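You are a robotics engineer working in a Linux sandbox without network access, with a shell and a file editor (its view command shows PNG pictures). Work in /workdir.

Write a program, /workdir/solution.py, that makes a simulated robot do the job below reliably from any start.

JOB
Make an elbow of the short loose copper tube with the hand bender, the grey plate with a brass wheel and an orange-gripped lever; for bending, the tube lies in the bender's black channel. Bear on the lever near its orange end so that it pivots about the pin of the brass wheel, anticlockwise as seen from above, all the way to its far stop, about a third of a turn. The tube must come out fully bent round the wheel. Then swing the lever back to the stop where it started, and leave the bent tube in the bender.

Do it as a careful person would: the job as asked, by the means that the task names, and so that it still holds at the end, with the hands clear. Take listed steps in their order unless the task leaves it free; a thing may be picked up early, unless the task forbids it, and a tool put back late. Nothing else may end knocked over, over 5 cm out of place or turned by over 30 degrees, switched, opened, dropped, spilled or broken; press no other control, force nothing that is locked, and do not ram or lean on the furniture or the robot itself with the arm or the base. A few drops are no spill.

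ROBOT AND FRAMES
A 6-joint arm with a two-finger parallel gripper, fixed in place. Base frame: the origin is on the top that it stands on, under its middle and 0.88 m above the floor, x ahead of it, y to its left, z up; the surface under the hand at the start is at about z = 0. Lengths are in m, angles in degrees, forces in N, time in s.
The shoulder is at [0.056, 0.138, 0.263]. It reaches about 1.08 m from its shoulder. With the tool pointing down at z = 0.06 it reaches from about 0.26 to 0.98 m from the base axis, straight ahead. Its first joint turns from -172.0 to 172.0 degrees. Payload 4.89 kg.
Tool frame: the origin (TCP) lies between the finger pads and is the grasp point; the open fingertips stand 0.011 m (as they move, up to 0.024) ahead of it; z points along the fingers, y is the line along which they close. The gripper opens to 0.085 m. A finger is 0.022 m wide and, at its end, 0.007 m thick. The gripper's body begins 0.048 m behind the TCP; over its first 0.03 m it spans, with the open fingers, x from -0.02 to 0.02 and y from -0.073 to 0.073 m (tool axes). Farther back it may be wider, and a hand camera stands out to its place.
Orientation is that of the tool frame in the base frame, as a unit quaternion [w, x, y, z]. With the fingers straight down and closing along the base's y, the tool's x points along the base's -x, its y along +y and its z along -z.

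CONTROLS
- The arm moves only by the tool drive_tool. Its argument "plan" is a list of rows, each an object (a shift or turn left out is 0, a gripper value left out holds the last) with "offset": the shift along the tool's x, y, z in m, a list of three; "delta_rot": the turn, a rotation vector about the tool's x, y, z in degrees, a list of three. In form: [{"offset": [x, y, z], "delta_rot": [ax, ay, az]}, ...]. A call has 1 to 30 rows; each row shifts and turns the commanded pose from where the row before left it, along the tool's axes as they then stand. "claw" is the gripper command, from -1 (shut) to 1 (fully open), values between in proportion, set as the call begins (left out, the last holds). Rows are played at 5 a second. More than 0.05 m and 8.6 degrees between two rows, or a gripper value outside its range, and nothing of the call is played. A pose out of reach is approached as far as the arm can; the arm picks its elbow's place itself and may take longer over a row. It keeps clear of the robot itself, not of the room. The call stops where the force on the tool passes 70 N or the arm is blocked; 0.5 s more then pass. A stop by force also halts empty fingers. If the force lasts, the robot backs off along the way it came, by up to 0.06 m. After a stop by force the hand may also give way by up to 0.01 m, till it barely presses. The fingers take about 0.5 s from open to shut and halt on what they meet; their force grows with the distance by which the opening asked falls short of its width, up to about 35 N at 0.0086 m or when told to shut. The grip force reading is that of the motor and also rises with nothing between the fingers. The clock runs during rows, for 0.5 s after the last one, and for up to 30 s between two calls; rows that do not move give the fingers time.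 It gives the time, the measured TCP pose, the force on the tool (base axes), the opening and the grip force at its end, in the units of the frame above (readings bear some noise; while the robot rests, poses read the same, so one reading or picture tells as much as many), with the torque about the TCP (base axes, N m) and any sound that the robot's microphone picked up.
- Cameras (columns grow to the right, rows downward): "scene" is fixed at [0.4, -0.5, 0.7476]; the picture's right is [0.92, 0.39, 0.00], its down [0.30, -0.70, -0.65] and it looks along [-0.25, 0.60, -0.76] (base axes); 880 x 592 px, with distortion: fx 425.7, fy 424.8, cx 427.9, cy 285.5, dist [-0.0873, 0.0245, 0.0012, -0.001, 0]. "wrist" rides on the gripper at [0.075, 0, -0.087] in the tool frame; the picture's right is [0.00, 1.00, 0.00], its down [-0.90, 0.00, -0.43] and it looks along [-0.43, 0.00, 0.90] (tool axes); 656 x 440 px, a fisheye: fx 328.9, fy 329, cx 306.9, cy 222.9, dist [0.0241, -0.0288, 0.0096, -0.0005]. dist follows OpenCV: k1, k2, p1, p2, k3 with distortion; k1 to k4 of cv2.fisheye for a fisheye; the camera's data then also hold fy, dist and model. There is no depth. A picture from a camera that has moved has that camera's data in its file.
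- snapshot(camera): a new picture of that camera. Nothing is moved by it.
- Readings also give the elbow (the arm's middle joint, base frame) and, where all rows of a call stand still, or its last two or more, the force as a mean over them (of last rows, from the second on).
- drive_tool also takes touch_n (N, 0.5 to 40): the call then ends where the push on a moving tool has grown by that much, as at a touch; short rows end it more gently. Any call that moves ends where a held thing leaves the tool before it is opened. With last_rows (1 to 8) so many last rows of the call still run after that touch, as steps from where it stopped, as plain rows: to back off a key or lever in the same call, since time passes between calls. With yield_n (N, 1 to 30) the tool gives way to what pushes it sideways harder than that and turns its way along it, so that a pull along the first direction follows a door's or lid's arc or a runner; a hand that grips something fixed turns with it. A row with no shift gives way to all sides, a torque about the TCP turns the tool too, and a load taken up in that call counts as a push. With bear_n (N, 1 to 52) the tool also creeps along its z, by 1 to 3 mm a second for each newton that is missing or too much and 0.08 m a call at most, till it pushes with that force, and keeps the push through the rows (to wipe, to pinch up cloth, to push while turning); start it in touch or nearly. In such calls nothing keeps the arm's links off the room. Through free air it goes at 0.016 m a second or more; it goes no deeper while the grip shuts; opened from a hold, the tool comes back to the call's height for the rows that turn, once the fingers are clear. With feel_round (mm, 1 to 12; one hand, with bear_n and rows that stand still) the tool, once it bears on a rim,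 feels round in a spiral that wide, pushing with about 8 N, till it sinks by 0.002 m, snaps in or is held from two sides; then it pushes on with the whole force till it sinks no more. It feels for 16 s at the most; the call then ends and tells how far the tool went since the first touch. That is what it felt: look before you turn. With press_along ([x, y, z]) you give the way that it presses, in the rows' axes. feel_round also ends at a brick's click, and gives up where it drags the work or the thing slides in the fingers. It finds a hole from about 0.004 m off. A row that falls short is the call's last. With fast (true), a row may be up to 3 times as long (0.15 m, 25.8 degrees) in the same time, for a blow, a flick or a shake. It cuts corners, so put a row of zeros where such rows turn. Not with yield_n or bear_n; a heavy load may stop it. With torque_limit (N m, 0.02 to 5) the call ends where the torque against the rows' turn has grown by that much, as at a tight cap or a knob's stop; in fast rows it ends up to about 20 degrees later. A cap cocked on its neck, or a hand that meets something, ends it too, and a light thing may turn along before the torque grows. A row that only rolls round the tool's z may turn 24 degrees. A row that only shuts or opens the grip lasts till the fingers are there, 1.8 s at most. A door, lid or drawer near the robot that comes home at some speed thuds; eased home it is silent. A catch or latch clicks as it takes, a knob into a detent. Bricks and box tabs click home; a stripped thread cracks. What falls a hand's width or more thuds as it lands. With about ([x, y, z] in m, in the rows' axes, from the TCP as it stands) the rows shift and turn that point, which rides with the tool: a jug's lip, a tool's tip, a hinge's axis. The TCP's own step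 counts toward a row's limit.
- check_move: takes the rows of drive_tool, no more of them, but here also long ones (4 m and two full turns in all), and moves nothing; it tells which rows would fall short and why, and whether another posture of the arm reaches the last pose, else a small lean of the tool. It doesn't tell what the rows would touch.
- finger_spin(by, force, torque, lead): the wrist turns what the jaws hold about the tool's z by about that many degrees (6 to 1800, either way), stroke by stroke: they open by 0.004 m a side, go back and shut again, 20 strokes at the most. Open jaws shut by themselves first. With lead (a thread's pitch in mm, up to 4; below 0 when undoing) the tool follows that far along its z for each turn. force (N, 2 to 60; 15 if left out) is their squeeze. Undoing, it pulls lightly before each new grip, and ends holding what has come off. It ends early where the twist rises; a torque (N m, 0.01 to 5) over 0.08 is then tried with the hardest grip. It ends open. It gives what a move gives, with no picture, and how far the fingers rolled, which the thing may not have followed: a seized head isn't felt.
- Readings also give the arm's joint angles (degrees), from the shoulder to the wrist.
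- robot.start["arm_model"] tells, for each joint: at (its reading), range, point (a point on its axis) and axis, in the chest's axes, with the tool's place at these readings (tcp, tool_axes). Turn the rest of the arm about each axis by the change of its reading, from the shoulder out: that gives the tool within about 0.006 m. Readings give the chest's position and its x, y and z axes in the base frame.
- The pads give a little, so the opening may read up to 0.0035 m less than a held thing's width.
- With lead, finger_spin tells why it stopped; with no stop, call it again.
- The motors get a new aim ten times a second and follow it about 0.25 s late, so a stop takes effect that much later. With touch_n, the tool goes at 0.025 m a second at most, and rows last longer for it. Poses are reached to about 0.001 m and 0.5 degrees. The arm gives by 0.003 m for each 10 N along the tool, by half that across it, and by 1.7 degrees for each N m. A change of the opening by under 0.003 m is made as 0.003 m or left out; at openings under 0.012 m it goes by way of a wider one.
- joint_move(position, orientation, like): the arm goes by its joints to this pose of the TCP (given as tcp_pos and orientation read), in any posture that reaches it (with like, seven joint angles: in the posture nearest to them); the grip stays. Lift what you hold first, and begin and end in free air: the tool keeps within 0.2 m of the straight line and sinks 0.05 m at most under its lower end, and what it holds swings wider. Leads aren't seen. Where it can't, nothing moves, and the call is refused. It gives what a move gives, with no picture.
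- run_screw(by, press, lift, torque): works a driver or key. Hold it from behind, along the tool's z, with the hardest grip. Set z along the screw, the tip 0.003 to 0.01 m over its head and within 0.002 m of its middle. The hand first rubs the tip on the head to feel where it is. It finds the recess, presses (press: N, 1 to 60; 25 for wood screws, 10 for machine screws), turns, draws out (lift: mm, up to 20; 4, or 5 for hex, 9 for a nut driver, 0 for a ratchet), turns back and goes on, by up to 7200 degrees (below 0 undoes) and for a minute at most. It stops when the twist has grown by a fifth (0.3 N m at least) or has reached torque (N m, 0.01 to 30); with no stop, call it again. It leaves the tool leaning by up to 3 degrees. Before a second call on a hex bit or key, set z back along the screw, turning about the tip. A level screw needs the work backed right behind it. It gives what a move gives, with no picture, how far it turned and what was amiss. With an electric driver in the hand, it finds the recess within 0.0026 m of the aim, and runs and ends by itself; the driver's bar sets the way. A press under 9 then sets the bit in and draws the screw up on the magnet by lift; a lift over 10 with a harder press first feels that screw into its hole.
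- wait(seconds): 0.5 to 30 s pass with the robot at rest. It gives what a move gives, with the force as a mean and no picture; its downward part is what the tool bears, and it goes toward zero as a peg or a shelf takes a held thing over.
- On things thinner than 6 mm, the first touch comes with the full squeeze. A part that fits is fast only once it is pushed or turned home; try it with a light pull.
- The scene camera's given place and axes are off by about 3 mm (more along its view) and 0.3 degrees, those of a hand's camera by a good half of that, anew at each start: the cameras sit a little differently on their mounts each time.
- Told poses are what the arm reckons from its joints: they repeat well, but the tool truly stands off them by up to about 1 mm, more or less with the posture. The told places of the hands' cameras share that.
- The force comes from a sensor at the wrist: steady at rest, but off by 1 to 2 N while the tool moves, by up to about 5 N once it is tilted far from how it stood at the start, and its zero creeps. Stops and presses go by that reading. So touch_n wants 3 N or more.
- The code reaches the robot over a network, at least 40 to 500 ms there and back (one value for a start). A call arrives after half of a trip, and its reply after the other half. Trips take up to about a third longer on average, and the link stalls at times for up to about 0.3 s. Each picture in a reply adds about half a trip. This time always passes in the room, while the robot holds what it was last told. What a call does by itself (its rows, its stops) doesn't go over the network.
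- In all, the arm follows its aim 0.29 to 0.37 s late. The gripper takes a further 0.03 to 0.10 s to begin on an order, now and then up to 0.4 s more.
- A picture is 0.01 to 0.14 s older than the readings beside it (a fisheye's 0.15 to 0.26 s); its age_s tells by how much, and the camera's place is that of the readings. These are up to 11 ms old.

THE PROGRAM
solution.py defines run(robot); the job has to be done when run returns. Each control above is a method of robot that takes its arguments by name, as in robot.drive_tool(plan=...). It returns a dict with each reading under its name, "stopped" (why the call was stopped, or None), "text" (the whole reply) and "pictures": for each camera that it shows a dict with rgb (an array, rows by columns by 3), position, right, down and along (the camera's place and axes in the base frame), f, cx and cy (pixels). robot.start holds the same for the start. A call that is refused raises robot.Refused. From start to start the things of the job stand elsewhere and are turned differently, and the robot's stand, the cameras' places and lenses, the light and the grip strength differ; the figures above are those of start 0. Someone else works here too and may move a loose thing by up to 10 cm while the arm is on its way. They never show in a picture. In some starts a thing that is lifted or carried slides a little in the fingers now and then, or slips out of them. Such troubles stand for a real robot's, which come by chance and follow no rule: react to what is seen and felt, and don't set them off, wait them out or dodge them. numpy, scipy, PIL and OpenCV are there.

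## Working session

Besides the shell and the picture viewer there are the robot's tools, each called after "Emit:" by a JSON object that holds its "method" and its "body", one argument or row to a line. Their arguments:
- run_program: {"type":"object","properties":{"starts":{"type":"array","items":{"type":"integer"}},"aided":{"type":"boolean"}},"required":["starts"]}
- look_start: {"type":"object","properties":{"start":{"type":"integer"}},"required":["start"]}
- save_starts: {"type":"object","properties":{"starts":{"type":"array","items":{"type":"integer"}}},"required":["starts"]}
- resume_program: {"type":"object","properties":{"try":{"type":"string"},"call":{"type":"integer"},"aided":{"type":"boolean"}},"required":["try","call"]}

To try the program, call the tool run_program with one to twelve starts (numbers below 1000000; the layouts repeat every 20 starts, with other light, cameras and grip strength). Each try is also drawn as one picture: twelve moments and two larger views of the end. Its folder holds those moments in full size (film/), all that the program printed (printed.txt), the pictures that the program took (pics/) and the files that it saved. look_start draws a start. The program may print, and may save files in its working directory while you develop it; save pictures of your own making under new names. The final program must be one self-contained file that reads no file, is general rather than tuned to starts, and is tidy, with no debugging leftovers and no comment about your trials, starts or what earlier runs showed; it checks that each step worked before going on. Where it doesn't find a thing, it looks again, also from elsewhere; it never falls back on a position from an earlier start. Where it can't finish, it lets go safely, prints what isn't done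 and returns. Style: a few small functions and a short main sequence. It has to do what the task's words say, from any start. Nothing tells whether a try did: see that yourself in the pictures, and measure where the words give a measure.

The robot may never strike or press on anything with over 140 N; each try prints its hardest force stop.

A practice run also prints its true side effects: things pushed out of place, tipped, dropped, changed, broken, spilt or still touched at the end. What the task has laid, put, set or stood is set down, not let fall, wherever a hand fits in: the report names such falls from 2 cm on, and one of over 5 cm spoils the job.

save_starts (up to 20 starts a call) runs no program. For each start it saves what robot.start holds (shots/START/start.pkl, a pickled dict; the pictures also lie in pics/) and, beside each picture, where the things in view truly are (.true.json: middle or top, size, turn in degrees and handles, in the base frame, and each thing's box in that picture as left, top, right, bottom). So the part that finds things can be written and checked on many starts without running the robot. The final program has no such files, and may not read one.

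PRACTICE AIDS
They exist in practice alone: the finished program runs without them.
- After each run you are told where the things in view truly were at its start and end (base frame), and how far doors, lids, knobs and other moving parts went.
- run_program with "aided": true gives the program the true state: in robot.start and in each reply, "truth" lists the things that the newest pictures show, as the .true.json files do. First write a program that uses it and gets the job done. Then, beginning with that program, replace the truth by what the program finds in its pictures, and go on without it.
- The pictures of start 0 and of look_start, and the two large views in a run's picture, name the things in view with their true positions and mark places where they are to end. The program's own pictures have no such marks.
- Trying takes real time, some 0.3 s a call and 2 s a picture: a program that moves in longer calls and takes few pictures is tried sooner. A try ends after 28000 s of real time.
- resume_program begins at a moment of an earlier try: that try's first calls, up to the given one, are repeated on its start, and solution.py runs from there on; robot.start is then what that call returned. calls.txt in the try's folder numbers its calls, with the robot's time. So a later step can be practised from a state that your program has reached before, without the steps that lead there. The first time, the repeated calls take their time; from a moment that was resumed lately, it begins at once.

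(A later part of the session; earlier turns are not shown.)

Emit:
{"method": "run_program", "body": {
  "starts": [1,2,3,4,5,6,7,8,9,10,11,12],
  "aided": true
}}

```text
start 1: the program ran to its end; ended at 84 s after 48 calls; force stops 0; side effects: none; picture: runs/003_start1/film.png
truly, at the start (base frame, m): bender lever middle [0.406, 0.051, 0.083], turned to 0.0 degrees (shut 0.0, open 118.0); second tube wall middle [0.394, 0.142, 0.047], turned to 0.0 degrees (shut 0.0, open 31.0); third tube wall middle [0.458, 0.143, 0.047], turned to 0.0 degrees (shut 0.0, open 31.0); first tube wall middle [0.368, 0.141, 0.047], turned to 0.0 degrees (shut 0.0, open 31.0); soft copper tube middle [0.277, 0.14, 0.047], turned 1.0 degrees; ringed tube joint middle [0.81, 0.05, 0.011], turned 0.0 degrees; stubs drawer middle [0.268, 0.091, -0.14], slid to 0.0 (shut 0.0, open 0.368); ringed tube joint middle [0.81, -0.005, 0.011], turned 0.0 degrees
truly, at the end (base frame, m): bender lever middle [0.406, 0.051, 0.083], turned to 0.0 degrees (shut 0.0, open 118.0); second tube wall middle [0.397, 0.172, 0.047], turned to 31.0 degrees (shut 0.0, open 31.0); first tube wall middle [0.381, 0.153, 0.047], turned to 30.3 degrees (shut 0.0, open 31.0); soft copper tube middle [0.292, 0.142, 0.047], turned 3.0 degrees; third tube wall middle [0.398, 0.234, 0.047], turned to 31.0 degrees (shut 0.0, open 31.0); stubs drawer middle [0.268, 0.091, -0.14], slid to 0.0 (shut 0.0, open 0.368)
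truly, parts that move: bender lever turns from 0 (shut) to 118 (open) degrees: 0 at the start, 0 to 118 on the way, 0 at the end; second tube wall turns from 0 (shut) to 31 (open) degrees: 0 at the start, 0 to 31 on the way, 31 at the end; third tube wall turns from 0 (shut) to 31 (open) degrees: 0 at the start, 0 to 31 on the way, 31 at the end; first tube wall turns from 0 (shut) to 31 (open) degrees: 0 at the start, 0 to 30.3 on the way, 30.3 at the end; stubs drawer slides from 0 (shut) to 368 (open) mm: 0 at the start, 0 to 0 on the way, 0 at the end; caps drawer slides from 0 (shut) to 368 (open) mm: 0 at the start, 0 to 0 on the way, 0 at the end; crimp lever turns from 0 (shut) to 90 (open) degrees: -0 at the start, -0 to -0 on the way, -0 at the end
0.2797 z 0.0853 ft -21.8 fr -1.0 fz 0.2 0.0247 42.9 None 31.1 []
cmd 113.4 meas 111.54 R 0.2797 z 0.0852 ft -21.5 fr -0.2 fz 0.2 0.0247 43.1 None 32.5 []
cmd 114.1 meas 112.31 R 0.2795 z 0.0853 ft -21.6 fr 0.4 fz -0.4 0.0247 42.5 None 33.9 []
cmd 114.8 meas 113.08 R 0.2796 z 0.0853 ft -21.3 fr 0.6 fz -0.2 0.0247 42.8 None 35.2 []
cmd 115.5 meas 113.68 R 0.2797 z 0.0854 ft -21.1 fr 0.2 fz -0.2 0.0247 43.0 None 36.6 []
cmd 116.2 meas 114.40 R 0.2794 z 0.0855 ft -21.2 fr -0.4 fz -0.1 0.0247 42.8 None 38.0 []
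cmd 116.9 meas 115.12 R 0.2797 z 0.0855 ft -20.9 fr 0.3 fz -0.1 0.0247 43.3 None 39.4 []
cmd 117.6 meas 115.80 R 0.2796 z 0.0854 ft -21.0 fr -0.9 fz -0.3 0.0247 42.9 None 40.8 []
cmd 118.3 meas 116.51 R 0.2795 z 0.0854 ft -21.0 fr 0.6 fz -0.2 0.0247 42.7 None 42.2 []
cmd 119.0 meas 117.25 R 0.2796 z 0.0855 ft -20.9 fr 1.0 fz -0.1 0.0247 42.9 None 43.5 []
cmd 119.7 meas 117.92 R 0.2795 z 0.0855 ft -20.8 fr 0.0 fz -0.3 0.0247 43.0 None 44.9 []
cmd 120.4 meas 118.12 R 0.2796 z 0.0854 ft -26.2 fr 0.3 fz -0.4 0.0247 43.3 None 46.3 []
cmd 121.1 meas 118.13 R 0.2795 z 0.0853 ft -36.9 fr 1.8 fz -0.4 0.0247 43.3 None 47.7 []
cmd 106.3 meas 107.10 R 0.2794 z 0.0854 ft 15.5 fr -0.5 fz 1.2 0.0247 42.9 None 49.8 []
cmd 91.6 meas 92.38 R 0.2795 z 0.0855 ft 15.5 fr -1.7 fz 0.3 0.0247 43.2 None 52.0 []
cmd 76.8 meas 77.71 R 0.2794 z 0.0854 ft 15.6 fr -1.3 fz 2.6 0.0247 42.7 None 54.2 []
cmd 62.1 meas 62.85 R 0.2795 z 0.0853 ft 15.5 fr -1.2 fz -0.3 0.0247 43.1 None 56.4 []
cmd 47.3 meas 48.21 R 0.2795 z 0.0853 ft 15.4 fr -0.2 fz -0.1 0.0247 42.8 None 58.5 []
cmd 32.5 meas 33.49 R 0.2794 z 0.0855 ft 14.8 fr -0.8 fz 0.2 0.0247 43.1 None 60.7 []
cmd 17.8 meas 18.94 R 0.2798 z 0.0855 ft 15.3 fr -0.4 fz 0.5 0.0247 43.1 None 62.9 []
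cmd 3.0 meas 4.23 R 0.2795 z 0.0854 ft 14.1 fr 0.1 fz 0.6 0.0247 42.3 None 65.1 []
cmd 2.3 meas 3.41 R 0.2797 z 0.0855 ft 15.0 fr 0.2 fz 0.3 0.0247 42.1 None 66.5 []
cmd 1.6 meas 2.82 R 0.2794 z 0.0853 ft 14.9 fr 0.5 fz 0.4 0.0247 43.0 None 67.9 []
cmd 0.9 meas 2.11 R 0.2796 z 0.0854 ft 14.3 fr -0.1 fz 1.1 0.0247 42.6 None 69.2 []
cmd 0.2 meas 1.24 R 0.2795 z 0.0854 ft 14.8 fr -0.0 fz -0.2 0.0247 43.1 None 70.6 []
cmd -0.5 meas 0.61 R 0.2795 z 0.0854 ft 14.4 fr 0.3 fz -0.3 0.0247 43.0 None 72.0 []
cmd -1.2 meas 0.05 R 0.2796 z 0.0854 ft 16.3 fr -0.2 fz -0.3 0.0247 43.1 None 73.5 []
cmd -1.9 meas 0.06 R 0.2795 z 0.0854 ft 27.8 fr -0.6 fz -0.4 0.0247 42.7 None 74.9 []
cmd -0.1 meas 0.06 R 0.2795 z 0.0854 ft 0.5 fr -0.3 fz 2.8 0.0247 43.2 None 76.3 []

start 2: the program ran to its end; ended at 82 s after 46 calls; force stops 0; side effects: none; picture: runs/003_start2/film.png
truly, at the start (base frame, m): bender lever middle [0.406, 0.001, 0.083], turned to 0.0 degrees (shut 0.0, open 118.0); second tube wall middle [0.394, 0.092, 0.047], turned to 0.0 degrees (shut 0.0, open 31.0); third tube wall middle [0.458, 0.093, 0.047], turned to 0.0 degrees (shut 0.0, open 31.0); first tube wall middle [0.368, 0.091, 0.047], turned to 0.0 degrees (shut 0.0, open 31.0); soft copper tube middle [0.277, 0.09, 0.047], turned 1.0 degrees
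truly, at the end (base frame, m): bender lever middle [0.406, 0.001, 0.083], turned to -0.0 degrees (shut 0.0, open 118.0); second tube wall middle [0.397, 0.122, 0.047], turned to 31.0 degrees (shut 0.0, open 31.0); first tube wall middle [0.381, 0.103, 0.047], turned to 30.3 degrees (shut 0.0, open 31.0); soft copper tube middle [0.292, 0.092, 0.047], turned 3.0 degrees; third tube wall middle [0.398, 0.184, 0.047], turned to 31.0 degrees (shut 0.0, open 31.0); stubs drawer middle [0.267, 0.041, -0.14], slid to 0.0 (shut 0.0, open 0.368)
truly, parts that move: bender lever turns from 0 (shut) to 118 (open) degrees: 0 at the start, 0 to 118 on the way, -0 at the end; second tube wall turns from 0 (shut) to 31 (open) degrees: 0 at the start, 0 to 31 on the way, 31 at the end; third tube wall turns from 0 (shut) to 31 (open) degrees: 0 at the start, 0 to 31 on the way, 31 at the end; first tube wall turns from 0 (shut) to 31 (open) degrees: 0 at the start, 0 to 30.3 on the way, 30.3 at the end; stubs drawer slides from 0 (shut) to 368 (open) mm: 0 at the start, 0 to 0 on the way, 0 at the end; caps drawer slides from 0 (shut) to 368 (open) mm: 0 at the start, 0 to 0 on the way, 0 at the end; crimp lever turns from 0 (shut) to 90 (open) degrees: -0 at the start, -0 to -0 on the way, -0 at the end
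 0.0850 ft -15.0 fr 1.0 fz -0.2 0.0248 32.0 None 28.2 []
cmd 112.0 meas 110.47 R 0.2796 z 0.0850 ft -16.6 fr 0.0 fz -1.1 0.0248 31.7 None 30.4 []
cmd 112.7 meas 111.17 R 0.2799 z 0.0849 ft -16.4 fr 2.9 fz 0.0 0.0248 32.3 None 31.8 []
cmd 113.4 meas 111.95 R 0.2798 z 0.0853 ft -16.5 fr -0.8 fz -0.3 0.0248 31.4 None 33.2 []
cmd 114.1 meas 112.60 R 0.2799 z 0.0851 ft -16.3 fr 2.7 fz -0.3 0.0248 32.3 None 34.6 []
cmd 114.8 meas 113.39 R 0.2799 z 0.0852 ft -16.3 fr -1.2 fz -0.1 0.0248 32.2 None 36.0 []
cmd 115.5 meas 114.02 R 0.2798 z 0.0853 ft -16.3 fr 0.9 fz -0.1 0.0248 31.7 None 37.4 []
cmd 116.2 meas 114.69 R 0.2799 z 0.0855 ft -15.8 fr 1.3 fz 0.1 0.0248 31.4 None 38.8 []
cmd 116.9 meas 115.36 R 0.2799 z 0.0854 ft -16.2 fr 1.0 fz -0.1 0.0248 31.6 None 40.2 []
cmd 117.6 meas 116.07 R 0.2796 z 0.0855 ft -15.9 fr 0.6 fz -0.1 0.0248 32.0 None 41.6 []
cmd 118.3 meas 116.79 R 0.2798 z 0.0854 ft -15.9 fr -0.5 fz -0.1 0.0248 32.3 None 43.0 []
cmd 119.0 meas 117.44 R 0.2798 z 0.0856 ft -15.9 fr -1.0 fz -0.6 0.0248 31.9 None 44.4 []
cmd 119.7 meas 117.98 R 0.2800 z 0.0853 ft -18.1 fr -1.3 fz -0.0 0.0248 31.9 None 45.8 []
cmd 120.4 meas 117.98 R 0.2800 z 0.0854 ft -27.0 fr -2.1 fz -0.2 0.0248 31.5 None 47.2 []
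cmd 105.7 meas 106.12 R 0.2795 z 0.0853 ft 10.5 fr -0.2 fz 0.4 0.0248 31.6 None 49.4 []
cmd 91.1 meas 91.48 R 0.2797 z 0.0852 ft 11.1 fr -1.9 fz 0.8 0.0248 31.7 None 51.6 []
cmd 76.4 meas 76.71 R 0.2796 z 0.0853 ft 10.5 fr 0.1 fz 0.8 0.0248 31.4 None 53.9 []
cmd 61.7 meas 62.09 R 0.2796 z 0.0854 ft 10.6 fr -0.3 fz 0.6 0.0248 31.8 None 56.0 []
cmd 47.0 meas 47.41 R 0.2794 z 0.0855 ft 10.1 fr 1.4 fz -0.0 0.0248 32.1 None 58.3 []
cmd 32.4 meas 32.78 R 0.2796 z 0.0855 ft 10.0 fr 1.0 fz -0.2 0.0248 31.6 None 60.5 []
cmd 17.7 meas 18.07 R 0.2795 z 0.0854 ft 9.7 fr -0.5 fz -0.4 0.0248 31.8 None 62.7 []
cmd 3.0 meas 3.55 R 0.2796 z 0.0854 ft 9.9 fr -1.0 fz -0.3 0.0248 31.3 None 64.9 []
cmd 2.3 meas 2.67 R 0.2796 z 0.0853 ft 10.2 fr 1.0 fz -0.3 0.0248 31.3 None 66.3 []
cmd 1.6 meas 2.03 R 0.2795 z 0.0854 ft 9.9 fr -0.6 fz 0.1 0.0248 31.1 None 67.7 []
cmd 0.9 meas 1.39 R 0.2794 z 0.0853 ft 10.0 fr 0.3 fz -0.2 0.0248 31.4 None 69.1 []
cmd 0.2 meas 0.64 R 0.2797 z 0.0853 ft 10.1 fr -1.2 fz -0.2 0.0248 31.5 None 70.5 []
cmd -0.5 meas -0.14 R 0.2795 z 0.0853 ft 10.1 fr -0.3 fz -0.5 0.0248 31.8 None 71.9 []
cmd -1.2 meas -0.16 R 0.2795 z 0.0853 ft 20.4 fr 0.9 fz -0.3 0.0248 31.9 None 73.3 []
cmd -0.4 meas -0.16 R 0.2794 z 0.0853 ft 8.8 fr -0.3 fz -0.1 0.0248 31.8 None 74.7 []

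start 3: the program ran to its end; ended at 82 s after 49 calls; force stops 0; side effects: none; picture: runs/003_start3/film.png
truly, at the start (base frame, m): bender lever middle [0.406, 0.001, 0.083], turned to 0.0 degrees (shut 0.0, open 118.0); second tube wall middle [0.394, 0.092, 0.047], turned to 0.0 degrees (shut 0.0, open 31.0); third tube wall middle [0.458, 0.093, 0.047], turned to 0.0 degrees (shut 0.0, open 31.0); first tube wall middle [0.368, 0.091, 0.047], turned to 0.0 degrees (shut 0.0, open 31.0); soft copper tube middle [0.277, 0.09, 0.047], turned 1.0 degrees; padlock middle [0.435, 0.516, 0.647], turned -180.0 degrees; spanner middle [0.664, 0.51, 0.589], turned -102.0 degrees; fixings pack middle [0.182, 0.458, 0.618], turned 0.0 degrees
truly, at the end (base frame, m): bender lever middle [0.406, 0.001, 0.083], turned to -0.0 degrees (shut 0.0, open 118.0); second tube wall middle [0.397, 0.122, 0.047], turned to 31.0 degrees (shut 0.0, open 31.0); first tube wall middle [0.381, 0.103, 0.047], turned to 30.3 degrees (shut 0.0, open 31.0); soft copper tube middle [0.292, 0.092, 0.047], turned 3.0 degrees; third tube wall middle [0.398, 0.184, 0.047], turned to 31.0 degrees (shut 0.0, open 31.0); stubs drawer middle [0.268, 0.041, -0.14], slid to 0.0 (shut 0.0, open 0.368)
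truly, parts that move: bender lever turns from 0 (shut) to 118 (open) degrees: 0 at the start, 0 to 118 on the way, -0 at the end; second tube wall turns from 0 (shut) to 31 (open) degrees: 0 at the start, 0 to 31 on the way, 31 at the end; third tube wall turns from 0 (shut) to 31 (open) degrees: 0 at the start, 0 to 31 on the way, 31 at the end; first tube wall turns from 0 (shut) to 31 (open) degrees: 0 at the start, 0 to 30.3 on the way, 30.3 at the end; stubs drawer slides from 0 (shut) to 368 (open) mm: 0 at the start, 0 to 0 on the way, 0 at the end; caps drawer slides from 0 (shut) to 368 (open) mm: 0 at the start, 0 to 0 on the way, 0 at the end; crimp lever turns from 0 (shut) to 90 (open) degrees: -0 at the start, -0 to -0 on the way, -0 at the end
7 z 0.0852 ft -27.3 fr 1.4 fz -0.1 0.0249 40.8 None 31.8 []
cmd 114.1 meas 112.09 R 0.2795 z 0.0853 ft -27.0 fr -0.1 fz -0.1 0.0249 40.6 None 33.1 []
cmd 114.8 meas 112.74 R 0.2797 z 0.0852 ft -27.2 fr -0.3 fz -0.3 0.0249 40.5 None 34.4 []
cmd 115.5 meas 113.50 R 0.2795 z 0.0853 ft -26.1 fr 2.1 fz -0.7 0.0249 40.4 None 35.7 []
cmd 116.2 meas 114.23 R 0.2796 z 0.0854 ft -26.9 fr 1.7 fz -0.3 0.0249 40.6 None 37.0 []
cmd 116.9 meas 114.91 R 0.2796 z 0.0852 ft -26.6 fr 1.2 fz -0.1 0.0249 40.9 None 38.3 []
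cmd 117.6 meas 115.61 R 0.2794 z 0.0853 ft -26.4 fr -0.1 fz 0.1 0.0249 41.0 None 39.6 []
cmd 118.3 meas 116.37 R 0.2797 z 0.0852 ft -26.3 fr -0.2 fz -0.3 0.0249 40.7 None 40.9 []
cmd 119.0 meas 116.92 R 0.2796 z 0.0852 ft -26.1 fr 0.0 fz 0.1 0.0249 40.6 None 42.2 []
cmd 119.7 meas 117.77 R 0.2795 z 0.0854 ft -26.3 fr -0.4 fz 0.0 0.0249 40.8 None 43.5 []
cmd 120.4 meas 118.29 R 0.2796 z 0.0852 ft -28.4 fr -1.2 fz -0.3 0.0249 40.5 None 44.8 []
cmd 121.1 meas 118.29 R 0.2796 z 0.0852 ft -37.4 fr 0.9 fz -0.3 0.0249 40.7 None 46.1 []
cmd 121.8 meas 118.29 R 0.2794 z 0.0852 ft -48.4 fr 2.0 fz -0.3 0.0249 41.3 None 47.4 []
cmd 107.0 meas 108.24 R 0.2794 z 0.0852 ft 20.0 fr -3.0 fz 1.9 0.0249 40.8 None 49.5 []
cmd 92.1 meas 93.34 R 0.2794 z 0.0851 ft 19.9 fr -1.8 fz 1.2 0.0249 40.9 None 51.6 []
cmd 77.3 meas 78.43 R 0.2794 z 0.0852 ft 19.4 fr 0.2 fz -0.2 0.0249 40.6 None 53.7 []
cmd 62.4 meas 63.62 R 0.2791 z 0.0851 ft 20.0 fr -0.1 fz -0.4 0.0249 40.9 None 55.8 []
cmd 47.6 meas 48.71 R 0.2792 z 0.0851 ft 20.1 fr 1.2 fz -1.9 0.0249 41.1 None 57.9 []
cmd 32.7 meas 33.77 R 0.2793 z 0.0852 ft 19.6 fr -1.5 fz -1.9 0.0249 40.9 None 60.0 []
cmd 17.9 meas 18.88 R 0.2793 z 0.0851 ft 20.1 fr -1.6 fz -2.4 0.0249 40.8 None 62.1 []
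cmd 3.0 meas 4.06 R 0.2794 z 0.0852 ft 19.9 fr -2.7 fz -0.7 0.0249 40.6 None 64.2 []
cmd 2.3 meas 3.40 R 0.2793 z 0.0851 ft 20.1 fr 0.2 fz -0.2 0.0249 40.4 None 65.5 []
cmd 1.6 meas 2.56 R 0.2794 z 0.0852 ft 19.6 fr -0.4 fz -0.1 0.0249 41.0 None 66.8 []
cmd 0.9 meas 1.87 R 0.2793 z 0.0850 ft 19.7 fr -2.4 fz -0.6 0.0249 41.2 None 68.1 []
cmd 0.2 meas 1.28 R 0.2792 z 0.0851 ft 19.9 fr 0.1 fz -0.3 0.0249 41.1 None 69.4 []
cmd -0.5 meas 0.57 R 0.2795 z 0.0851 ft 19.8 fr -1.9 fz 0.1 0.0249 40.8 None 70.7 []
cmd -1.2 meas 0.02 R 0.2793 z 0.0851 ft 20.5 fr 0.2 fz -0.1 0.0249 40.6 None 72.0 []
cmd -1.9 meas 0.02 R 0.2793 z 0.0852 ft 32.7 fr -0.6 fz -0.1 0.0249 40.6 None 73.3 []
cmd -0.2 meas 0.02 R 0.2793 z 0.0852 ft 6.6 fr 0.6 fz 0.3 0.0249 40.5 None 74.5 []

start 4: the program ran to its end; ended at 84 s after 48 calls; force stops 0; side effects: none; picture: runs/003_start4/film.png
truly, at the start (base frame, m): bender lever middle [0.406, 0.001, 0.083], turned to 0.0 degrees (shut 0.0, open 118.0); second tube wall middle [0.394, 0.092, 0.047], turned to 0.0 degrees (shut 0.0, open 31.0); third tube wall middle [0.458, 0.093, 0.047], turned to 0.0 degrees (shut 0.0, open 31.0); ringed tube joint middle [0.763, 0.0, 0.011], turned 0.0 degrees; ringed tube joint middle [0.763, -0.055, 0.011], turned 0.0 degrees; ringed tube joint middle [0.763, -0.11, 0.011], turned 0.0 degrees; first tube wall middle [0.368, 0.091, 0.047], turned to 0.0 degrees (shut 0.0, open 31.0); crimp lever middle [0.92, 0.257, 0.215], turned to -0.0 degrees (shut 0.0, open 90.0); soft copper tube middle [0.277, 0.09, 0.047], turned 1.0 degrees
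truly, at the end (base frame, m): bender lever middle [0.406, 0.001, 0.083], turned to -0.0 degrees (shut 0.0, open 118.0); second tube wall middle [0.397, 0.122, 0.047], turned to 31.0 degrees (shut 0.0, open 31.0); first tube wall middle [0.381, 0.103, 0.047], turned to 30.3 degrees (shut 0.0, open 31.0); soft copper tube middle [0.292, 0.092, 0.047], turned 3.0 degrees; third tube wall middle [0.398, 0.184, 0.047], turned to 31.0 degrees (shut 0.0, open 31.0); stubs drawer middle [0.268, 0.041, -0.14], slid to 0.0 (shut 0.0, open 0.368)
truly, parts that move: bender lever turns from 0 (shut) to 118 (open) degrees: 0 at the start, 0 to 118 on the way, -0 at the end; second tube wall turns from 0 (shut) to 31 (open) degrees: 0 at the start, 0 to 31 on the way, 31 at the end; third tube wall turns from 0 (shut) to 31 (open) degrees: 0 at the start, 0 to 31 on the way, 31 at the end; first tube wall turns from 0 (shut) to 31 (open) degrees: 0 at the start, 0 to 30.3 on the way, 30.3 at the end; crimp lever turns from 0 (shut) to 90 (open) degrees: -0 at the start, -0 to -0 on the way, -0 at the end; stubs drawer slides from 0 (shut) to 368 (open) mm: 0 at the start, 0 to 0 on the way, 0 at the end; caps drawer slides from 0 (shut) to 368 (open) mm: 0 at the start, 0 to 0 on the way, 0 at the end
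 R 0.2798 z 0.0857 ft -21.1 fr 1.7 fz 0.2 0.0248 22.7 None 31.5 []
cmd 113.4 meas 111.72 R 0.2797 z 0.0855 ft -20.7 fr 2.2 fz -0.1 0.0248 22.3 None 32.9 []
cmd 114.1 meas 112.43 R 0.2798 z 0.0857 ft -20.7 fr 1.9 fz 0.1 0.0248 22.8 None 34.3 []
cmd 114.8 meas 113.19 R 0.2797 z 0.0857 ft -19.9 fr 1.0 fz -0.1 0.0248 22.8 None 35.7 []
cmd 115.5 meas 113.93 R 0.2798 z 0.0856 ft -21.2 fr 1.1 fz -0.0 0.0248 23.4 None 37.1 []
cmd 116.2 meas 114.74 R 0.2798 z 0.0857 ft -20.6 fr 0.9 fz -0.2 0.0248 23.1 None 38.5 []
cmd 116.9 meas 115.39 R 0.2797 z 0.0858 ft -20.3 fr -0.8 fz -0.1 0.0248 22.8 None 39.9 []
cmd 117.6 meas 115.99 R 0.2799 z 0.0856 ft -20.6 fr -0.9 fz 0.9 0.0248 22.9 None 41.2 []
cmd 118.3 meas 116.68 R 0.2795 z 0.0856 ft -20.2 fr 0.2 fz -0.0 0.0248 22.8 None 42.6 []
cmd 119.0 meas 117.31 R 0.2799 z 0.0855 ft -20.6 fr 1.8 fz 0.0 0.0248 22.7 None 44.0 []
cmd 119.7 meas 118.10 R 0.2798 z 0.0856 ft -19.5 fr 0.5 fz -0.2 0.0248 22.9 None 45.4 []
cmd 120.4 meas 118.12 R 0.2797 z 0.0856 ft -29.2 fr 0.6 fz -0.2 0.0248 23.2 None 46.8 []
cmd 121.1 meas 118.13 R 0.2795 z 0.0855 ft -38.5 fr 1.3 fz -0.1 0.0252 22.8 None 48.2 []
cmd 106.3 meas 107.17 R 0.2798 z 0.0855 ft 14.5 fr -2.5 fz 1.6 0.0248 23.1 None 50.4 []
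cmd 91.6 meas 92.47 R 0.2797 z 0.0855 ft 14.3 fr -1.3 fz 0.3 0.0248 22.7 None 52.6 []
cmd 76.8 meas 77.77 R 0.2796 z 0.0854 ft 14.3 fr -0.1 fz 0.1 0.0248 22.5 None 54.8 []
cmd 62.1 meas 62.96 R 0.2798 z 0.0856 ft 14.5 fr -0.1 fz -0.1 0.0248 23.1 None 56.9 []
cmd 47.3 meas 48.30 R 0.2796 z 0.0851 ft 14.7 fr -1.7 fz -0.8 0.0248 22.6 None 59.1 []
cmd 32.5 meas 33.56 R 0.2797 z 0.0852 ft 14.1 fr -2.0 fz -1.5 0.0248 22.8 None 61.3 []
cmd 17.8 meas 18.75 R 0.2797 z 0.0855 ft 14.3 fr -1.6 fz -1.7 0.0248 22.4 None 63.5 []
cmd 3.0 meas 3.97 R 0.2796 z 0.0854 ft 13.2 fr -1.6 fz 0.1 0.0248 22.7 None 65.7 []
cmd 2.3 meas 3.28 R 0.2797 z 0.0855 ft 14.3 fr -0.4 fz 0.2 0.0248 22.8 None 67.1 []
cmd 1.6 meas 2.54 R 0.2797 z 0.0852 ft 14.5 fr -0.8 fz -0.2 0.0248 22.9 None 68.5 []
cmd 0.9 meas 2.00 R 0.2800 z 0.0856 ft 14.0 fr -0.5 fz 0.2 0.0248 23.0 None 69.9 []
cmd 0.2 meas 1.33 R 0.2796 z 0.0855 ft 14.3 fr -2.3 fz 0.3 0.0248 23.1 None 71.3 []
cmd -0.5 meas 0.59 R 0.2798 z 0.0856 ft 14.5 fr 0.8 fz 0.4 0.0248 22.8 None 72.7 []
cmd -1.2 meas 0.08 R 0.2798 z 0.0856 ft 17.9 fr -0.0 fz 0.2 0.0248 22.7 None 74.0 []
cmd -1.9 meas 0.06 R 0.2797 z 0.0855 ft 30.6 fr 0.0 fz -0.5 0.0248 22.5 None 75.4 []
cmd -0.1 meas 0.08 R 0.2798 z 0.0856 ft 1.8 fr 0.7 fz 0.3 0.0248 22.8 None 76.8 []

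start 5: the program ran to its end; ended at 85 s after 48 calls; force stops 0; side effects: none; picture: runs/003_start5/film.png
truly, at the start (base frame, m): bender lever middle [0.406, 0.001, 0.083], turned to 0.0 degrees (shut 0.0, open 118.0); second tube wall middle [0.394, 0.092, 0.047], turned to 0.0 degrees (shut 0.0, open 31.0); soft copper tube middle [0.277, 0.09, 0.047], turned 1.0 degrees; first tube wall middle [0.368, 0.091, 0.047], turned to 0.0 degrees (shut 0.0, open 31.0); third tube wall middle [0.458, 0.093, 0.047], turned to 0.0 degrees (shut 0.0, open 31.0); fixings pack middle [0.182, 0.458, 0.618], turned 0.0 degrees
truly, at the end (base frame, m): bender lever middle [0.406, 0.001, 0.083], turned to -0.0 degrees (shut 0.0, open 118.0); second tube wall middle [0.397, 0.122, 0.047], turned to 31.0 degrees (shut 0.0, open 31.0); first tube wall middle [0.381, 0.103, 0.047], turned to 30.3 degrees (shut 0.0, open 31.0); soft copper tube middle [0.292, 0.092, 0.047], turned 3.0 degrees; third tube wall middle [0.398, 0.184, 0.047], turned to 31.0 degrees (shut 0.0, open 31.0); stubs drawer middle [0.268, 0.041, -0.14], slid to 0.0 (shut 0.0, open 0.368)
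truly, parts that move: bender lever turns from 0 (shut) to 118 (open) degrees: 0 at the start, 0 to 118 on the way, -0 at the end; second tube wall turns from 0 (shut) to 31 (open) degrees: 0 at the start, 0 to 31 on the way, 31 at the end; first tube wall turns from 0 (shut) to 31 (open) degrees: 0 at the start, 0 to 30.3 on the way, 30.3 at the end; third tube wall turns from 0 (shut) to 31 (open) degrees: 0 at the start, 0 to 31 on the way, 31 at the end; stubs drawer slides from 0 (shut) to 368 (open) mm: 0 at the start, 0 to 0 on the way, 0 at the end; caps drawer slides from 0 (shut) to 368 (open) mm: 0 at the start, 0 to 0 on the way, 0 at the end; crimp lever turns from 0 (shut) to 90 (open) degrees: -0 at the start, -0 to -0 on the way, -0 at the end
R 0.2795 z 0.0853 ft -19.5 fr -0.4 fz 0.3 0.0248 21.0 None 31.6 []
cmd 113.4 meas 111.52 R 0.2793 z 0.0853 ft -19.9 fr 1.0 fz 0.5 0.0248 20.6 None 33.0 []
cmd 114.1 meas 112.31 R 0.2795 z 0.0853 ft -19.5 fr -0.4 fz 0.3 0.0248 20.5 None 34.6 []
cmd 114.8 meas 113.01 R 0.2794 z 0.0853 ft -19.3 fr 3.0 fz -0.5 0.0248 20.3 None 36.0 []
cmd 115.5 meas 113.75 R 0.2794 z 0.0854 ft -19.4 fr -0.5 fz 0.1 0.0248 21.2 None 37.4 []
cmd 116.2 meas 114.46 R 0.2795 z 0.0853 ft -19.0 fr 2.0 fz 0.5 0.0248 20.7 None 38.8 []
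cmd 116.9 meas 115.17 R 0.2792 z 0.0852 ft -18.8 fr 1.3 fz -0.1 0.0248 21.3 None 40.2 []
cmd 117.6 meas 115.86 R 0.2796 z 0.0853 ft -18.5 fr 1.6 fz -0.1 0.0248 20.9 None 41.6 []
cmd 118.3 meas 116.51 R 0.2794 z 0.0855 ft -18.4 fr 2.1 fz -0.3 0.0248 20.9 None 43.0 []
cmd 119.0 meas 117.25 R 0.2794 z 0.0852 ft -18.3 fr 0.7 fz -0.8 0.0248 21.2 None 44.4 []
cmd 119.7 meas 117.93 R 0.2795 z 0.0853 ft -18.7 fr 0.1 fz -0.7 0.0248 20.8 None 45.8 []
cmd 120.4 meas 118.06 R 0.2795 z 0.0853 ft -26.6 fr -0.2 fz -0.7 0.0248 20.8 None 47.2 []
cmd 121.1 meas 118.09 R 0.2795 z 0.0853 ft -35.4 fr -1.9 fz -0.6 0.0248 20.6 None 48.6 []
cmd 106.3 meas 106.74 R 0.2793 z 0.0853 ft 12.7 fr -3.7 fz 2.8 0.0248 21.1 None 50.8 []
cmd 91.6 meas 92.00 R 0.2794 z 0.0854 ft 11.9 fr -1.9 fz 0.3 0.0248 21.2 None 53.0 []
cmd 76.8 meas 77.28 R 0.2794 z 0.0851 ft 12.4 fr -1.9 fz 1.0 0.0248 20.6 None 55.2 []
cmd 62.1 meas 62.60 R 0.2792 z 0.0854 ft 12.6 fr 0.6 fz 0.1 0.0248 20.8 None 57.4 []
cmd 47.3 meas 47.81 R 0.2792 z 0.0853 ft 11.9 fr 0.1 fz -0.2 0.0248 20.9 None 59.6 []
cmd 32.5 meas 33.15 R 0.2795 z 0.0854 ft 11.8 fr 2.2 fz -1.4 0.0248 20.6 None 61.8 []
cmd 17.8 meas 18.45 R 0.2793 z 0.0853 ft 12.1 fr 1.3 fz -0.8 0.0248 21.3 None 64.0 []
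cmd 3.0 meas 3.73 R 0.2794 z 0.0852 ft 11.3 fr 0.6 fz -2.3 0.0248 20.5 None 66.2 []
cmd 2.3 meas 2.77 R 0.2796 z 0.0852 ft 12.3 fr 0.3 fz -1.3 0.0248 21.4 None 67.6 []
cmd 1.6 meas 2.10 R 0.2792 z 0.0853 ft 12.3 fr 0.1 fz -1.1 0.0248 20.9 None 69.0 []
cmd 0.9 meas 1.37 R 0.2794 z 0.0852 ft 12.1 fr -0.6 fz -0.5 0.0248 20.3 None 70.4 []
cmd 0.2 meas 0.81 R 0.2794 z 0.0853 ft 11.8 fr 0.3 fz -0.6 0.0248 20.8 None 71.8 []
cmd -0.5 meas 0.17 R 0.2793 z 0.0854 ft 11.7 fr -0.3 fz -0.3 0.0248 21.2 None 73.2 []
cmd -1.2 meas 0.07 R 0.2793 z 0.0855 ft 20.7 fr -1.3 fz -0.2 0.0248 21.1 None 74.6 []
cmd -1.9 meas 0.04 R 0.2793 z 0.0851 ft 35.0 fr -0.7 fz 0.1 0.0248 20.6 None 76.0 []
cmd -0.2 meas 0.08 R 0.2795 z 0.0853 ft 7.0 fr 0.1 fz -0.2 0.0248 21.4 None 77.4 []

start 6: the program ran to its end; ended at 88 s after 48 calls; force stops 0; side effects: none; picture: runs/003_start6/film.png
truly, at the start (base frame, m): bender lever middle [0.406, 0.001, 0.083], turned to 0.0 degrees (shut 0.0, open 118.0); second tube wall middle [0.394, 0.092, 0.047], turned to 0.0 degrees (shut 0.0, open 31.0)
truly, at the end (base frame, m): bender lever middle [0.406, 0.001, 0.083], turned to -0.0 degrees (shut 0.0, open 118.0); second tube wall middle [0.397, 0.122, 0.047], turned to 31.0 degrees (shut 0.0, open 31.0); first tube wall middle [0.381, 0.103, 0.047], turned to 30.3 degrees (shut 0.0, open 31.0); soft copper tube middle [0.292, 0.092, 0.047], turned 3.0 degrees; third tube wall middle [0.398, 0.184, 0.047], turned to 31.0 degrees (shut 0.0, open 31.0); stubs drawer middle [0.268, 0.041, -0.14], slid to 0.0 (shut 0.0, open 0.368)
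truly, parts that move: bender lever turns from 0 (shut) to 118 (open) degrees: 0 at the start, 0 to 118 on the way, -0 at the end; second tube wall turns from 0 (shut) to 31 (open) degrees: 0 at the start, 0 to 31 on the way, 31 at the end; first tube wall turns from 0 (shut) to 31 (open) degrees: 0 at the start, 0 to 30.3 on the way, 30.3 at the end; third tube wall turns from 0 (shut) to 31 (open) degrees: 0 at the start, 0 to 31 on the way, 31 at the end; stubs drawer slides from 0 (shut) to 368 (open) mm: 0 at the start, 0 to 0 on the way, 0 at the end; caps drawer slides from 0 (shut) to 368 (open) mm: 0 at the start, 0 to 0 on the way, 0 at the end; crimp lever turns from 0 (shut) to 90 (open) degrees: -0 at the start, -0 to -0 on the way, -0 at the end
2796 z 0.0854 ft -23.4 fr 1.3 fz -0.1 0.0248 37.5 None 32.7 []
cmd 113.4 meas 111.30 R 0.2795 z 0.0856 ft -23.2 fr 0.2 fz -0.1 0.0248 37.5 None 34.1 []
cmd 114.1 meas 111.96 R 0.2794 z 0.0852 ft -23.1 fr 0.5 fz 0.2 0.0248 37.8 None 35.6 []
cmd 114.8 meas 112.72 R 0.2795 z 0.0852 ft -22.8 fr 1.0 fz -0.3 0.0248 37.1 None 37.0 []
cmd 115.5 meas 113.46 R 0.2794 z 0.0855 ft -23.5 fr 0.7 fz -0.3 0.0248 38.3 None 38.5 []
cmd 116.2 meas 114.19 R 0.2796 z 0.0854 ft -23.0 fr 0.2 fz -0.0 0.0248 37.7 None 39.9 []
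cmd 116.9 meas 114.94 R 0.2796 z 0.0855 ft -22.7 fr 1.6 fz -0.1 0.0248 38.1 None 41.4 []
cmd 117.6 meas 115.58 R 0.2794 z 0.0851 ft -22.8 fr 0.3 fz 0.0 0.0248 38.1 None 42.9 []
cmd 118.3 meas 116.28 R 0.2796 z 0.0854 ft -22.7 fr 0.9 fz -0.2 0.0248 37.9 None 44.3 []
cmd 119.0 meas 116.96 R 0.2797 z 0.0854 ft -23.2 fr 0.7 fz 0.2 0.0248 38.0 None 45.8 []
cmd 119.7 meas 117.68 R 0.2795 z 0.0853 ft -23.3 fr -0.2 fz -0.4 0.0248 38.0 None 47.3 []
cmd 120.4 meas 118.09 R 0.2795 z 0.0855 ft -27.2 fr -0.1 fz -0.3 0.0248 38.0 None 48.7 []
cmd 121.1 meas 118.09 R 0.2795 z 0.0855 ft -35.9 fr 1.5 fz -0.3 0.0248 38.2 None 50.1 []
cmd 106.3 meas 107.18 R 0.2795 z 0.0856 ft 18.1 fr -1.5 fz 1.6 0.0248 37.7 None 52.4 []
cmd 91.6 meas 92.36 R 0.2795 z 0.0855 ft 18.2 fr -1.9 fz 1.5 0.0248 37.9 None 54.7 []
cmd 76.8 meas 77.62 R 0.2797 z 0.0855 ft 17.7 fr -1.3 fz 1.4 0.0248 37.6 None 56.9 []
cmd 62.1 meas 62.97 R 0.2796 z 0.0854 ft 18.1 fr -1.1 fz -1.1 0.0248 37.6 None 59.1 []
cmd 47.3 meas 48.21 R 0.2798 z 0.0855 ft 18.2 fr -0.1 fz -2.0 0.0248 37.5 None 61.4 []
cmd 32.5 meas 33.44 R 0.2798 z 0.0854 ft 17.7 fr -2.7 fz -0.1 0.0248 37.7 None 63.6 []
cmd 17.8 meas 18.83 R 0.2796 z 0.0855 ft 17.9 fr -3.2 fz -2.3 0.0248 37.9 None 65.9 []
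cmd 3.0 meas 3.99 R 0.2795 z 0.0854 ft 17.8 fr -1.4 fz -0.0 0.0248 38.1 None 68.1 []
cmd 2.3 meas 3.15 R 0.2799 z 0.0855 ft 17.5 fr -0.4 fz 0.2 0.0248 38.0 None 69.5 []
cmd 1.6 meas 2.52 R 0.2797 z 0.0855 ft 17.3 fr -0.2 fz 0.2 0.0248 37.7 None 71.0 []
cmd 0.9 meas 1.71 R 0.2798 z 0.0855 ft 18.0 fr -1.5 fz 0.4 0.0248 37.8 None 72.4 []
cmd 0.2 meas 1.15 R 0.2798 z 0.0855 ft 17.3 fr 0.0 fz -4.6 0.0248 37.9 None 73.9 []
cmd -0.5 meas 0.47 R 0.2797 z 0.0856 ft 17.8 fr -1.2 fz 0.1 0.0248 37.6 None 75.4 []
cmd -1.2 meas 0.05 R 0.2796 z 0.0857 ft 22.8 fr -1.1 fz -0.2 0.0248 37.7 None 76.8 []
cmd -1.9 meas 0.05 R 0.2796 z 0.0857 ft 35.3 fr 0.2 fz -0.2 0.0248 38.0 None 78.3 []
cmd -0.1 meas 0.07 R 0.2796 z 0.0857 ft 6.4 fr -0.3 fz -0.1 0.0248 38.1 None 79.8 []

start 7: the program ran to its end; ended at 96 s after 48 calls; force stops 0; side effects: none; picture: runs/003_start7/film.png
truly, at the start (base frame, m): bender lever middle [0.406, 0.001, 0.083], turned to 0.0 degrees (shut 0.0, open 118.0); second tube wall middle [0.394, 0.092, 0.047], turned to 0.0 degrees (shut 0.0, open 31.0); third tube wall middle [0.458, 0.093, 0.047], turned to 0.0 degrees (shut 0.0, open 31.0); first tube wall middle [0.368, 0.091, 0.047], turned to 0.0 degrees (shut 0.0, open 31.0); crimp lever middle [0.92, 0.257, 0.215], turned to -0.0 degrees (shut 0.0, open 90.0); soft copper tube middle [0.277, 0.09, 0.047], turned 1.0 degrees
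truly, at the end (base frame, m): bender lever middle [0.406, 0.001, 0.083], turned to 0.0 degrees (shut 0.0, open 118.0); second tube wall middle [0.397, 0.122, 0.047], turned to 31.0 degrees (shut 0.0, open 31.0); first tube wall middle [0.381, 0.103, 0.047], turned to 30.3 degrees (shut 0.0, open 31.0); soft copper tube middle [0.292, 0.092, 0.047], turned 3.0 degrees; third tube wall middle [0.398, 0.184, 0.047], turned to 31.0 degrees (shut 0.0, open 31.0); stubs drawer middle [0.268, 0.041, -0.14], slid to 0.0 (shut 0.0, open 0.368)
truly, parts that move: bender lever turns from 0 (shut) to 118 (open) degrees: 0 at the start, 0 to 118 on the way, 0 at the end; second tube wall turns from 0 (shut) to 31 (open) degrees: 0 at the start, 0 to 31 on the way, 31 at the end; third tube wall turns from 0 (shut) to 31 (open) degrees: 0 at the start, 0 to 31 on the way, 31 at the end; first tube wall turns from 0 (shut) to 31 (open) degrees: 0 at the start, 0 to 30.3 on the way, 30.3 at the end; crimp lever turns from 0 (shut) to 90 (open) degrees: -0 at the start, -0 to -0 on the way, -0 at the end; stubs drawer slides from 0 (shut) to 368 (open) mm: 0 at the start, 0 to 0 on the way, 0 at the end; caps drawer slides from 0 (shut) to 368 (open) mm: 0 at the start, 0 to 0 on the way, 0 at the end
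70 R 0.2798 z 0.0855 ft -23.9 fr 0.0 fz 0.1 0.0248 28.9 None 35.2 []
cmd 113.4 meas 111.33 R 0.2802 z 0.0856 ft -23.1 fr 3.6 fz 0.1 0.0248 28.5 None 36.8 []
cmd 114.1 meas 111.98 R 0.2800 z 0.0857 ft -23.4 fr -1.2 fz 0.3 0.0248 28.7 None 38.6 []
cmd 114.8 meas 112.65 R 0.2798 z 0.0854 ft -23.4 fr 2.7 fz 0.4 0.0248 29.0 None 40.3 []
cmd 115.5 meas 113.35 R 0.2799 z 0.0856 ft -23.1 fr 1.2 fz 0.3 0.0248 28.6 None 41.9 []
cmd 116.2 meas 114.19 R 0.2800 z 0.0856 ft -23.2 fr 1.8 fz 0.1 0.0248 28.6 None 43.5 []
cmd 116.9 meas 114.84 R 0.2798 z 0.0857 ft -23.8 fr -3.4 fz 0.4 0.0248 29.1 None 45.1 []
cmd 117.6 meas 115.50 R 0.2800 z 0.0858 ft -22.9 fr 0.5 fz -0.3 0.0248 28.8 None 46.8 []
cmd 118.3 meas 116.21 R 0.2799 z 0.0856 ft -23.3 fr -0.3 fz -0.1 0.0248 28.9 None 48.4 []
cmd 119.0 meas 116.89 R 0.2799 z 0.0854 ft -23.3 fr 0.1 fz -0.0 0.0248 29.5 None 50.0 []
cmd 119.7 meas 117.54 R 0.2799 z 0.0856 ft -23.1 fr -2.1 fz -0.4 0.0248 28.7 None 51.6 []
cmd 120.4 meas 118.06 R 0.2799 z 0.0855 ft -25.5 fr 1.8 fz -0.2 0.0248 28.3 None 53.2 []
cmd 121.1 meas 118.06 R 0.2797 z 0.0855 ft -34.5 fr 0.4 fz -0.2 0.0248 28.7 None 54.8 []
cmd 106.3 meas 107.13 R 0.2799 z 0.0858 ft 17.1 fr -2.3 fz 1.7 0.0248 28.2 None 57.2 []
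cmd 91.6 meas 92.44 R 0.2799 z 0.0858 ft 17.1 fr -0.4 fz -1.4 0.0248 28.8 None 59.6 []
cmd 76.8 meas 77.60 R 0.2800 z 0.0857 ft 17.0 fr -0.6 fz 0.9 0.0248 28.8 None 62.0 []
cmd 62.1 meas 62.90 R 0.2798 z 0.0856 ft 17.2 fr -1.1 fz -1.7 0.0248 28.5 None 64.3 []
cmd 47.3 meas 48.32 R 0.2801 z 0.0856 ft 17.7 fr -1.0 fz 0.1 0.0248 29.3 None 66.8 []
cmd 32.5 meas 33.42 R 0.2800 z 0.0857 ft 17.1 fr 0.2 fz -1.1 0.0248 28.3 None 69.2 []
cmd 17.8 meas 18.66 R 0.2799 z 0.0856 ft 16.6 fr -1.2 fz 0.3 0.0248 28.8 None 71.6 []
cmd 3.0 meas 4.01 R 0.2798 z 0.0857 ft 16.8 fr -4.0 fz 0.1 0.0248 28.8 None 74.0 []
cmd 2.3 meas 3.17 R 0.2797 z 0.0857 ft 18.0 fr -0.8 fz 0.1 0.0248 28.6 None 75.6 []
cmd 1.6 meas 2.51 R 0.2798 z 0.0858 ft 17.0 fr -1.4 fz -0.2 0.0248 28.2 None 77.3 []
cmd 0.9 meas 1.76 R 0.2798 z 0.0857 ft 18.0 fr -2.0 fz 0.8 0.0248 29.1 None 78.9 []
cmd 0.2 meas 1.08 R 0.2799 z 0.0856 ft 17.3 fr -0.4 fz -0.3 0.0248 28.5 None 80.5 []
cmd -0.5 meas 0.46 R 0.2798 z 0.0858 ft 17.2 fr 0.8 fz -0.7 0.0248 29.0 None 82.1 []
cmd -1.2 meas 0.19 R 0.2798 z 0.0855 ft 24.6 fr 0.8 fz 0.1 0.0248 28.9 None 83.6 []
cmd -1.9 meas 0.17 R 0.2796 z 0.0854 ft 36.1 fr -0.4 fz 0.2 0.0248 29.0 None 85.3 []
cmd -0.0 meas 0.19 R 0.2798 z 0.0856 ft 5.6 fr 1.4 fz 0.1 0.0248 29.1 None 86.9 []

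start 8: the program ran to its end; ended at 83 s after 49 calls; force stops 0; side effects: none; picture: runs/003_start8/film.png
truly, at the start (base frame, m): bender lever middle [0.406, 0.051, 0.083], turned to 0.0 degrees (shut 0.0, open 118.0); second tube wall middle [0.394, 0.142, 0.047], turned to 0.0 degrees (shut 0.0, open 31.0); first tube wall middle [0.368, 0.141, 0.047], turned to 0.0 degrees (shut 0.0, open 31.0); soft copper tube middle [0.277, 0.14, 0.047], turned 1.0 degrees; third tube wall middle [0.458, 0.143, 0.047], turned to 0.0 degrees (shut 0.0, open 31.0)
truly, at the end (base frame, m): bender lever middle [0.406, 0.051, 0.083], turned to -0.0 degrees (shut 0.0, open 118.0); second tube wall middle [0.397, 0.172, 0.047], turned to 31.0 degrees (shut 0.0, open 31.0); first tube wall middle [0.381, 0.153, 0.047], turned to 30.3 degrees (shut 0.0, open 31.0); soft copper tube middle [0.292, 0.142, 0.047], turned 3.0 degrees; third tube wall middle [0.398, 0.234, 0.047], turned to 31.0 degrees (shut 0.0, open 31.0); stubs drawer middle [0.268, 0.091, -0.14], slid to 0.0 (shut 0.0, open 0.368)
truly, parts that move: bender lever turns from 0 (shut) to 118 (open) degrees: 0 at the start, 0 to 118 on the way, -0 at the end; second tube wall turns from 0 (shut) to 31 (open) degrees: 0 at the start, 0 to 31 on the way, 31 at the end; first tube wall turns from 0 (shut) to 31 (open) degrees: 0 at the start, 0 to 30.3 on the way, 30.3 at the end; third tube wall turns from 0 (shut) to 31 (open) degrees: 0 at the start, 0 to 31 on the way, 31 at the end; stubs drawer slides from 0 (shut) to 368 (open) mm: 0 at the start, 0 to 0 on the way, 0 at the end; caps drawer slides from 0 (shut) to 368 (open) mm: 0 at the start, 0 to 0 on the way, 0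 at the end; crimp lever turns from 0 (shut) to 90 (open) degrees: -0 at the start, -0 to -0 on the way, -0 at the end
.2797 z 0.0850 ft -29.7 fr 0.4 fz -0.2 0.0248 31.9 None 31.7 []
cmd 114.1 meas 111.57 R 0.2798 z 0.0850 ft -29.2 fr 0.9 fz -0.6 0.0248 32.3 None 33.1 []
cmd 114.8 meas 112.33 R 0.2798 z 0.0850 ft -28.9 fr 0.4 fz 1.1 0.0248 31.5 None 34.4 []
cmd 115.5 meas 112.99 R 0.2798 z 0.0846 ft -28.9 fr 0.8 fz -0.8 0.0248 31.4 None 35.8 []
cmd 116.2 meas 113.68 R 0.2798 z 0.0850 ft -28.5 fr -0.4 fz 0.3 0.0248 31.5 None 37.3 []
cmd 116.9 meas 114.29 R 0.2799 z 0.0849 ft -28.7 fr -1.2 fz -0.2 0.0248 32.0 None 38.6 []
cmd 117.6 meas 115.09 R 0.2797 z 0.0850 ft -28.3 fr -0.7 fz 0.2 0.0248 32.3 None 40.0 []
cmd 118.3 meas 115.84 R 0.2798 z 0.0850 ft -29.1 fr -0.2 fz 0.6 0.0248 31.6 None 41.3 []
cmd 119.0 meas 116.51 R 0.2797 z 0.0849 ft -28.3 fr -0.4 fz -0.2 0.0248 31.8 None 42.7 []
cmd 119.7 meas 117.28 R 0.2799 z 0.0850 ft -28.3 fr 0.9 fz -0.5 0.0248 32.2 None 44.0 []
cmd 120.4 meas 117.83 R 0.2800 z 0.0848 ft -27.9 fr 0.6 fz -0.1 0.0248 32.1 None 45.4 []
cmd 121.1 meas 118.00 R 0.2797 z 0.0848 ft -34.9 fr -0.5 fz 0.0 0.0248 31.7 None 46.7 []
cmd 121.8 meas 118.02 R 0.2797 z 0.0847 ft -43.5 fr -0.8 fz -0.1 0.0248 31.0 None 48.0 []
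cmd 107.0 meas 108.07 R 0.2797 z 0.0848 ft 21.8 fr 2.8 fz 0.7 0.0248 31.5 None 50.2 []
cmd 92.1 meas 93.44 R 0.2799 z 0.0846 ft 21.3 fr 0.3 fz 0.2 0.0248 31.7 None 52.3 []
cmd 77.3 meas 78.57 R 0.2797 z 0.0851 ft 21.8 fr 1.9 fz -0.1 0.0248 32.0 None 54.5 []
cmd 62.4 meas 63.60 R 0.2798 z 0.0848 ft 21.2 fr 2.7 fz -0.5 0.0248 31.9 None 56.6 []
cmd 47.6 meas 48.86 R 0.2800 z 0.0850 ft 21.2 fr 1.8 fz -0.4 0.0248 31.6 None 58.8 []
cmd 32.7 meas 33.95 R 0.2799 z 0.0848 ft 21.8 fr 1.2 fz -0.6 0.0248 32.4 None 60.9 []
cmd 17.9 meas 19.14 R 0.2800 z 0.0849 ft 21.8 fr 1.4 fz -0.9 0.0248 31.9 None 63.0 []
cmd 3.0 meas 4.14 R 0.2799 z 0.0848 ft 21.2 fr 0.7 fz -0.8 0.0248 31.7 None 65.2 []
cmd 2.3 meas 3.47 R 0.2800 z 0.0846 ft 21.5 fr 1.3 fz -0.7 0.0248 31.9 None 66.5 []
cmd 1.6 meas 2.79 R 0.2799 z 0.0849 ft 21.8 fr 1.1 fz -0.9 0.0248 31.5 None 67.9 []
cmd 0.9 meas 2.07 R 0.2800 z 0.0849 ft 21.7 fr 0.8 fz -0.8 0.0248 31.4 None 69.2 []
cmd 0.2 meas 1.45 R 0.2799 z 0.0850 ft 21.5 fr -1.0 fz -0.7 0.0248 31.8 None 70.5 []
cmd -0.5 meas 0.61 R 0.2799 z 0.0849 ft 21.7 fr -0.6 fz -0.6 0.0248 31.6 None 71.9 []
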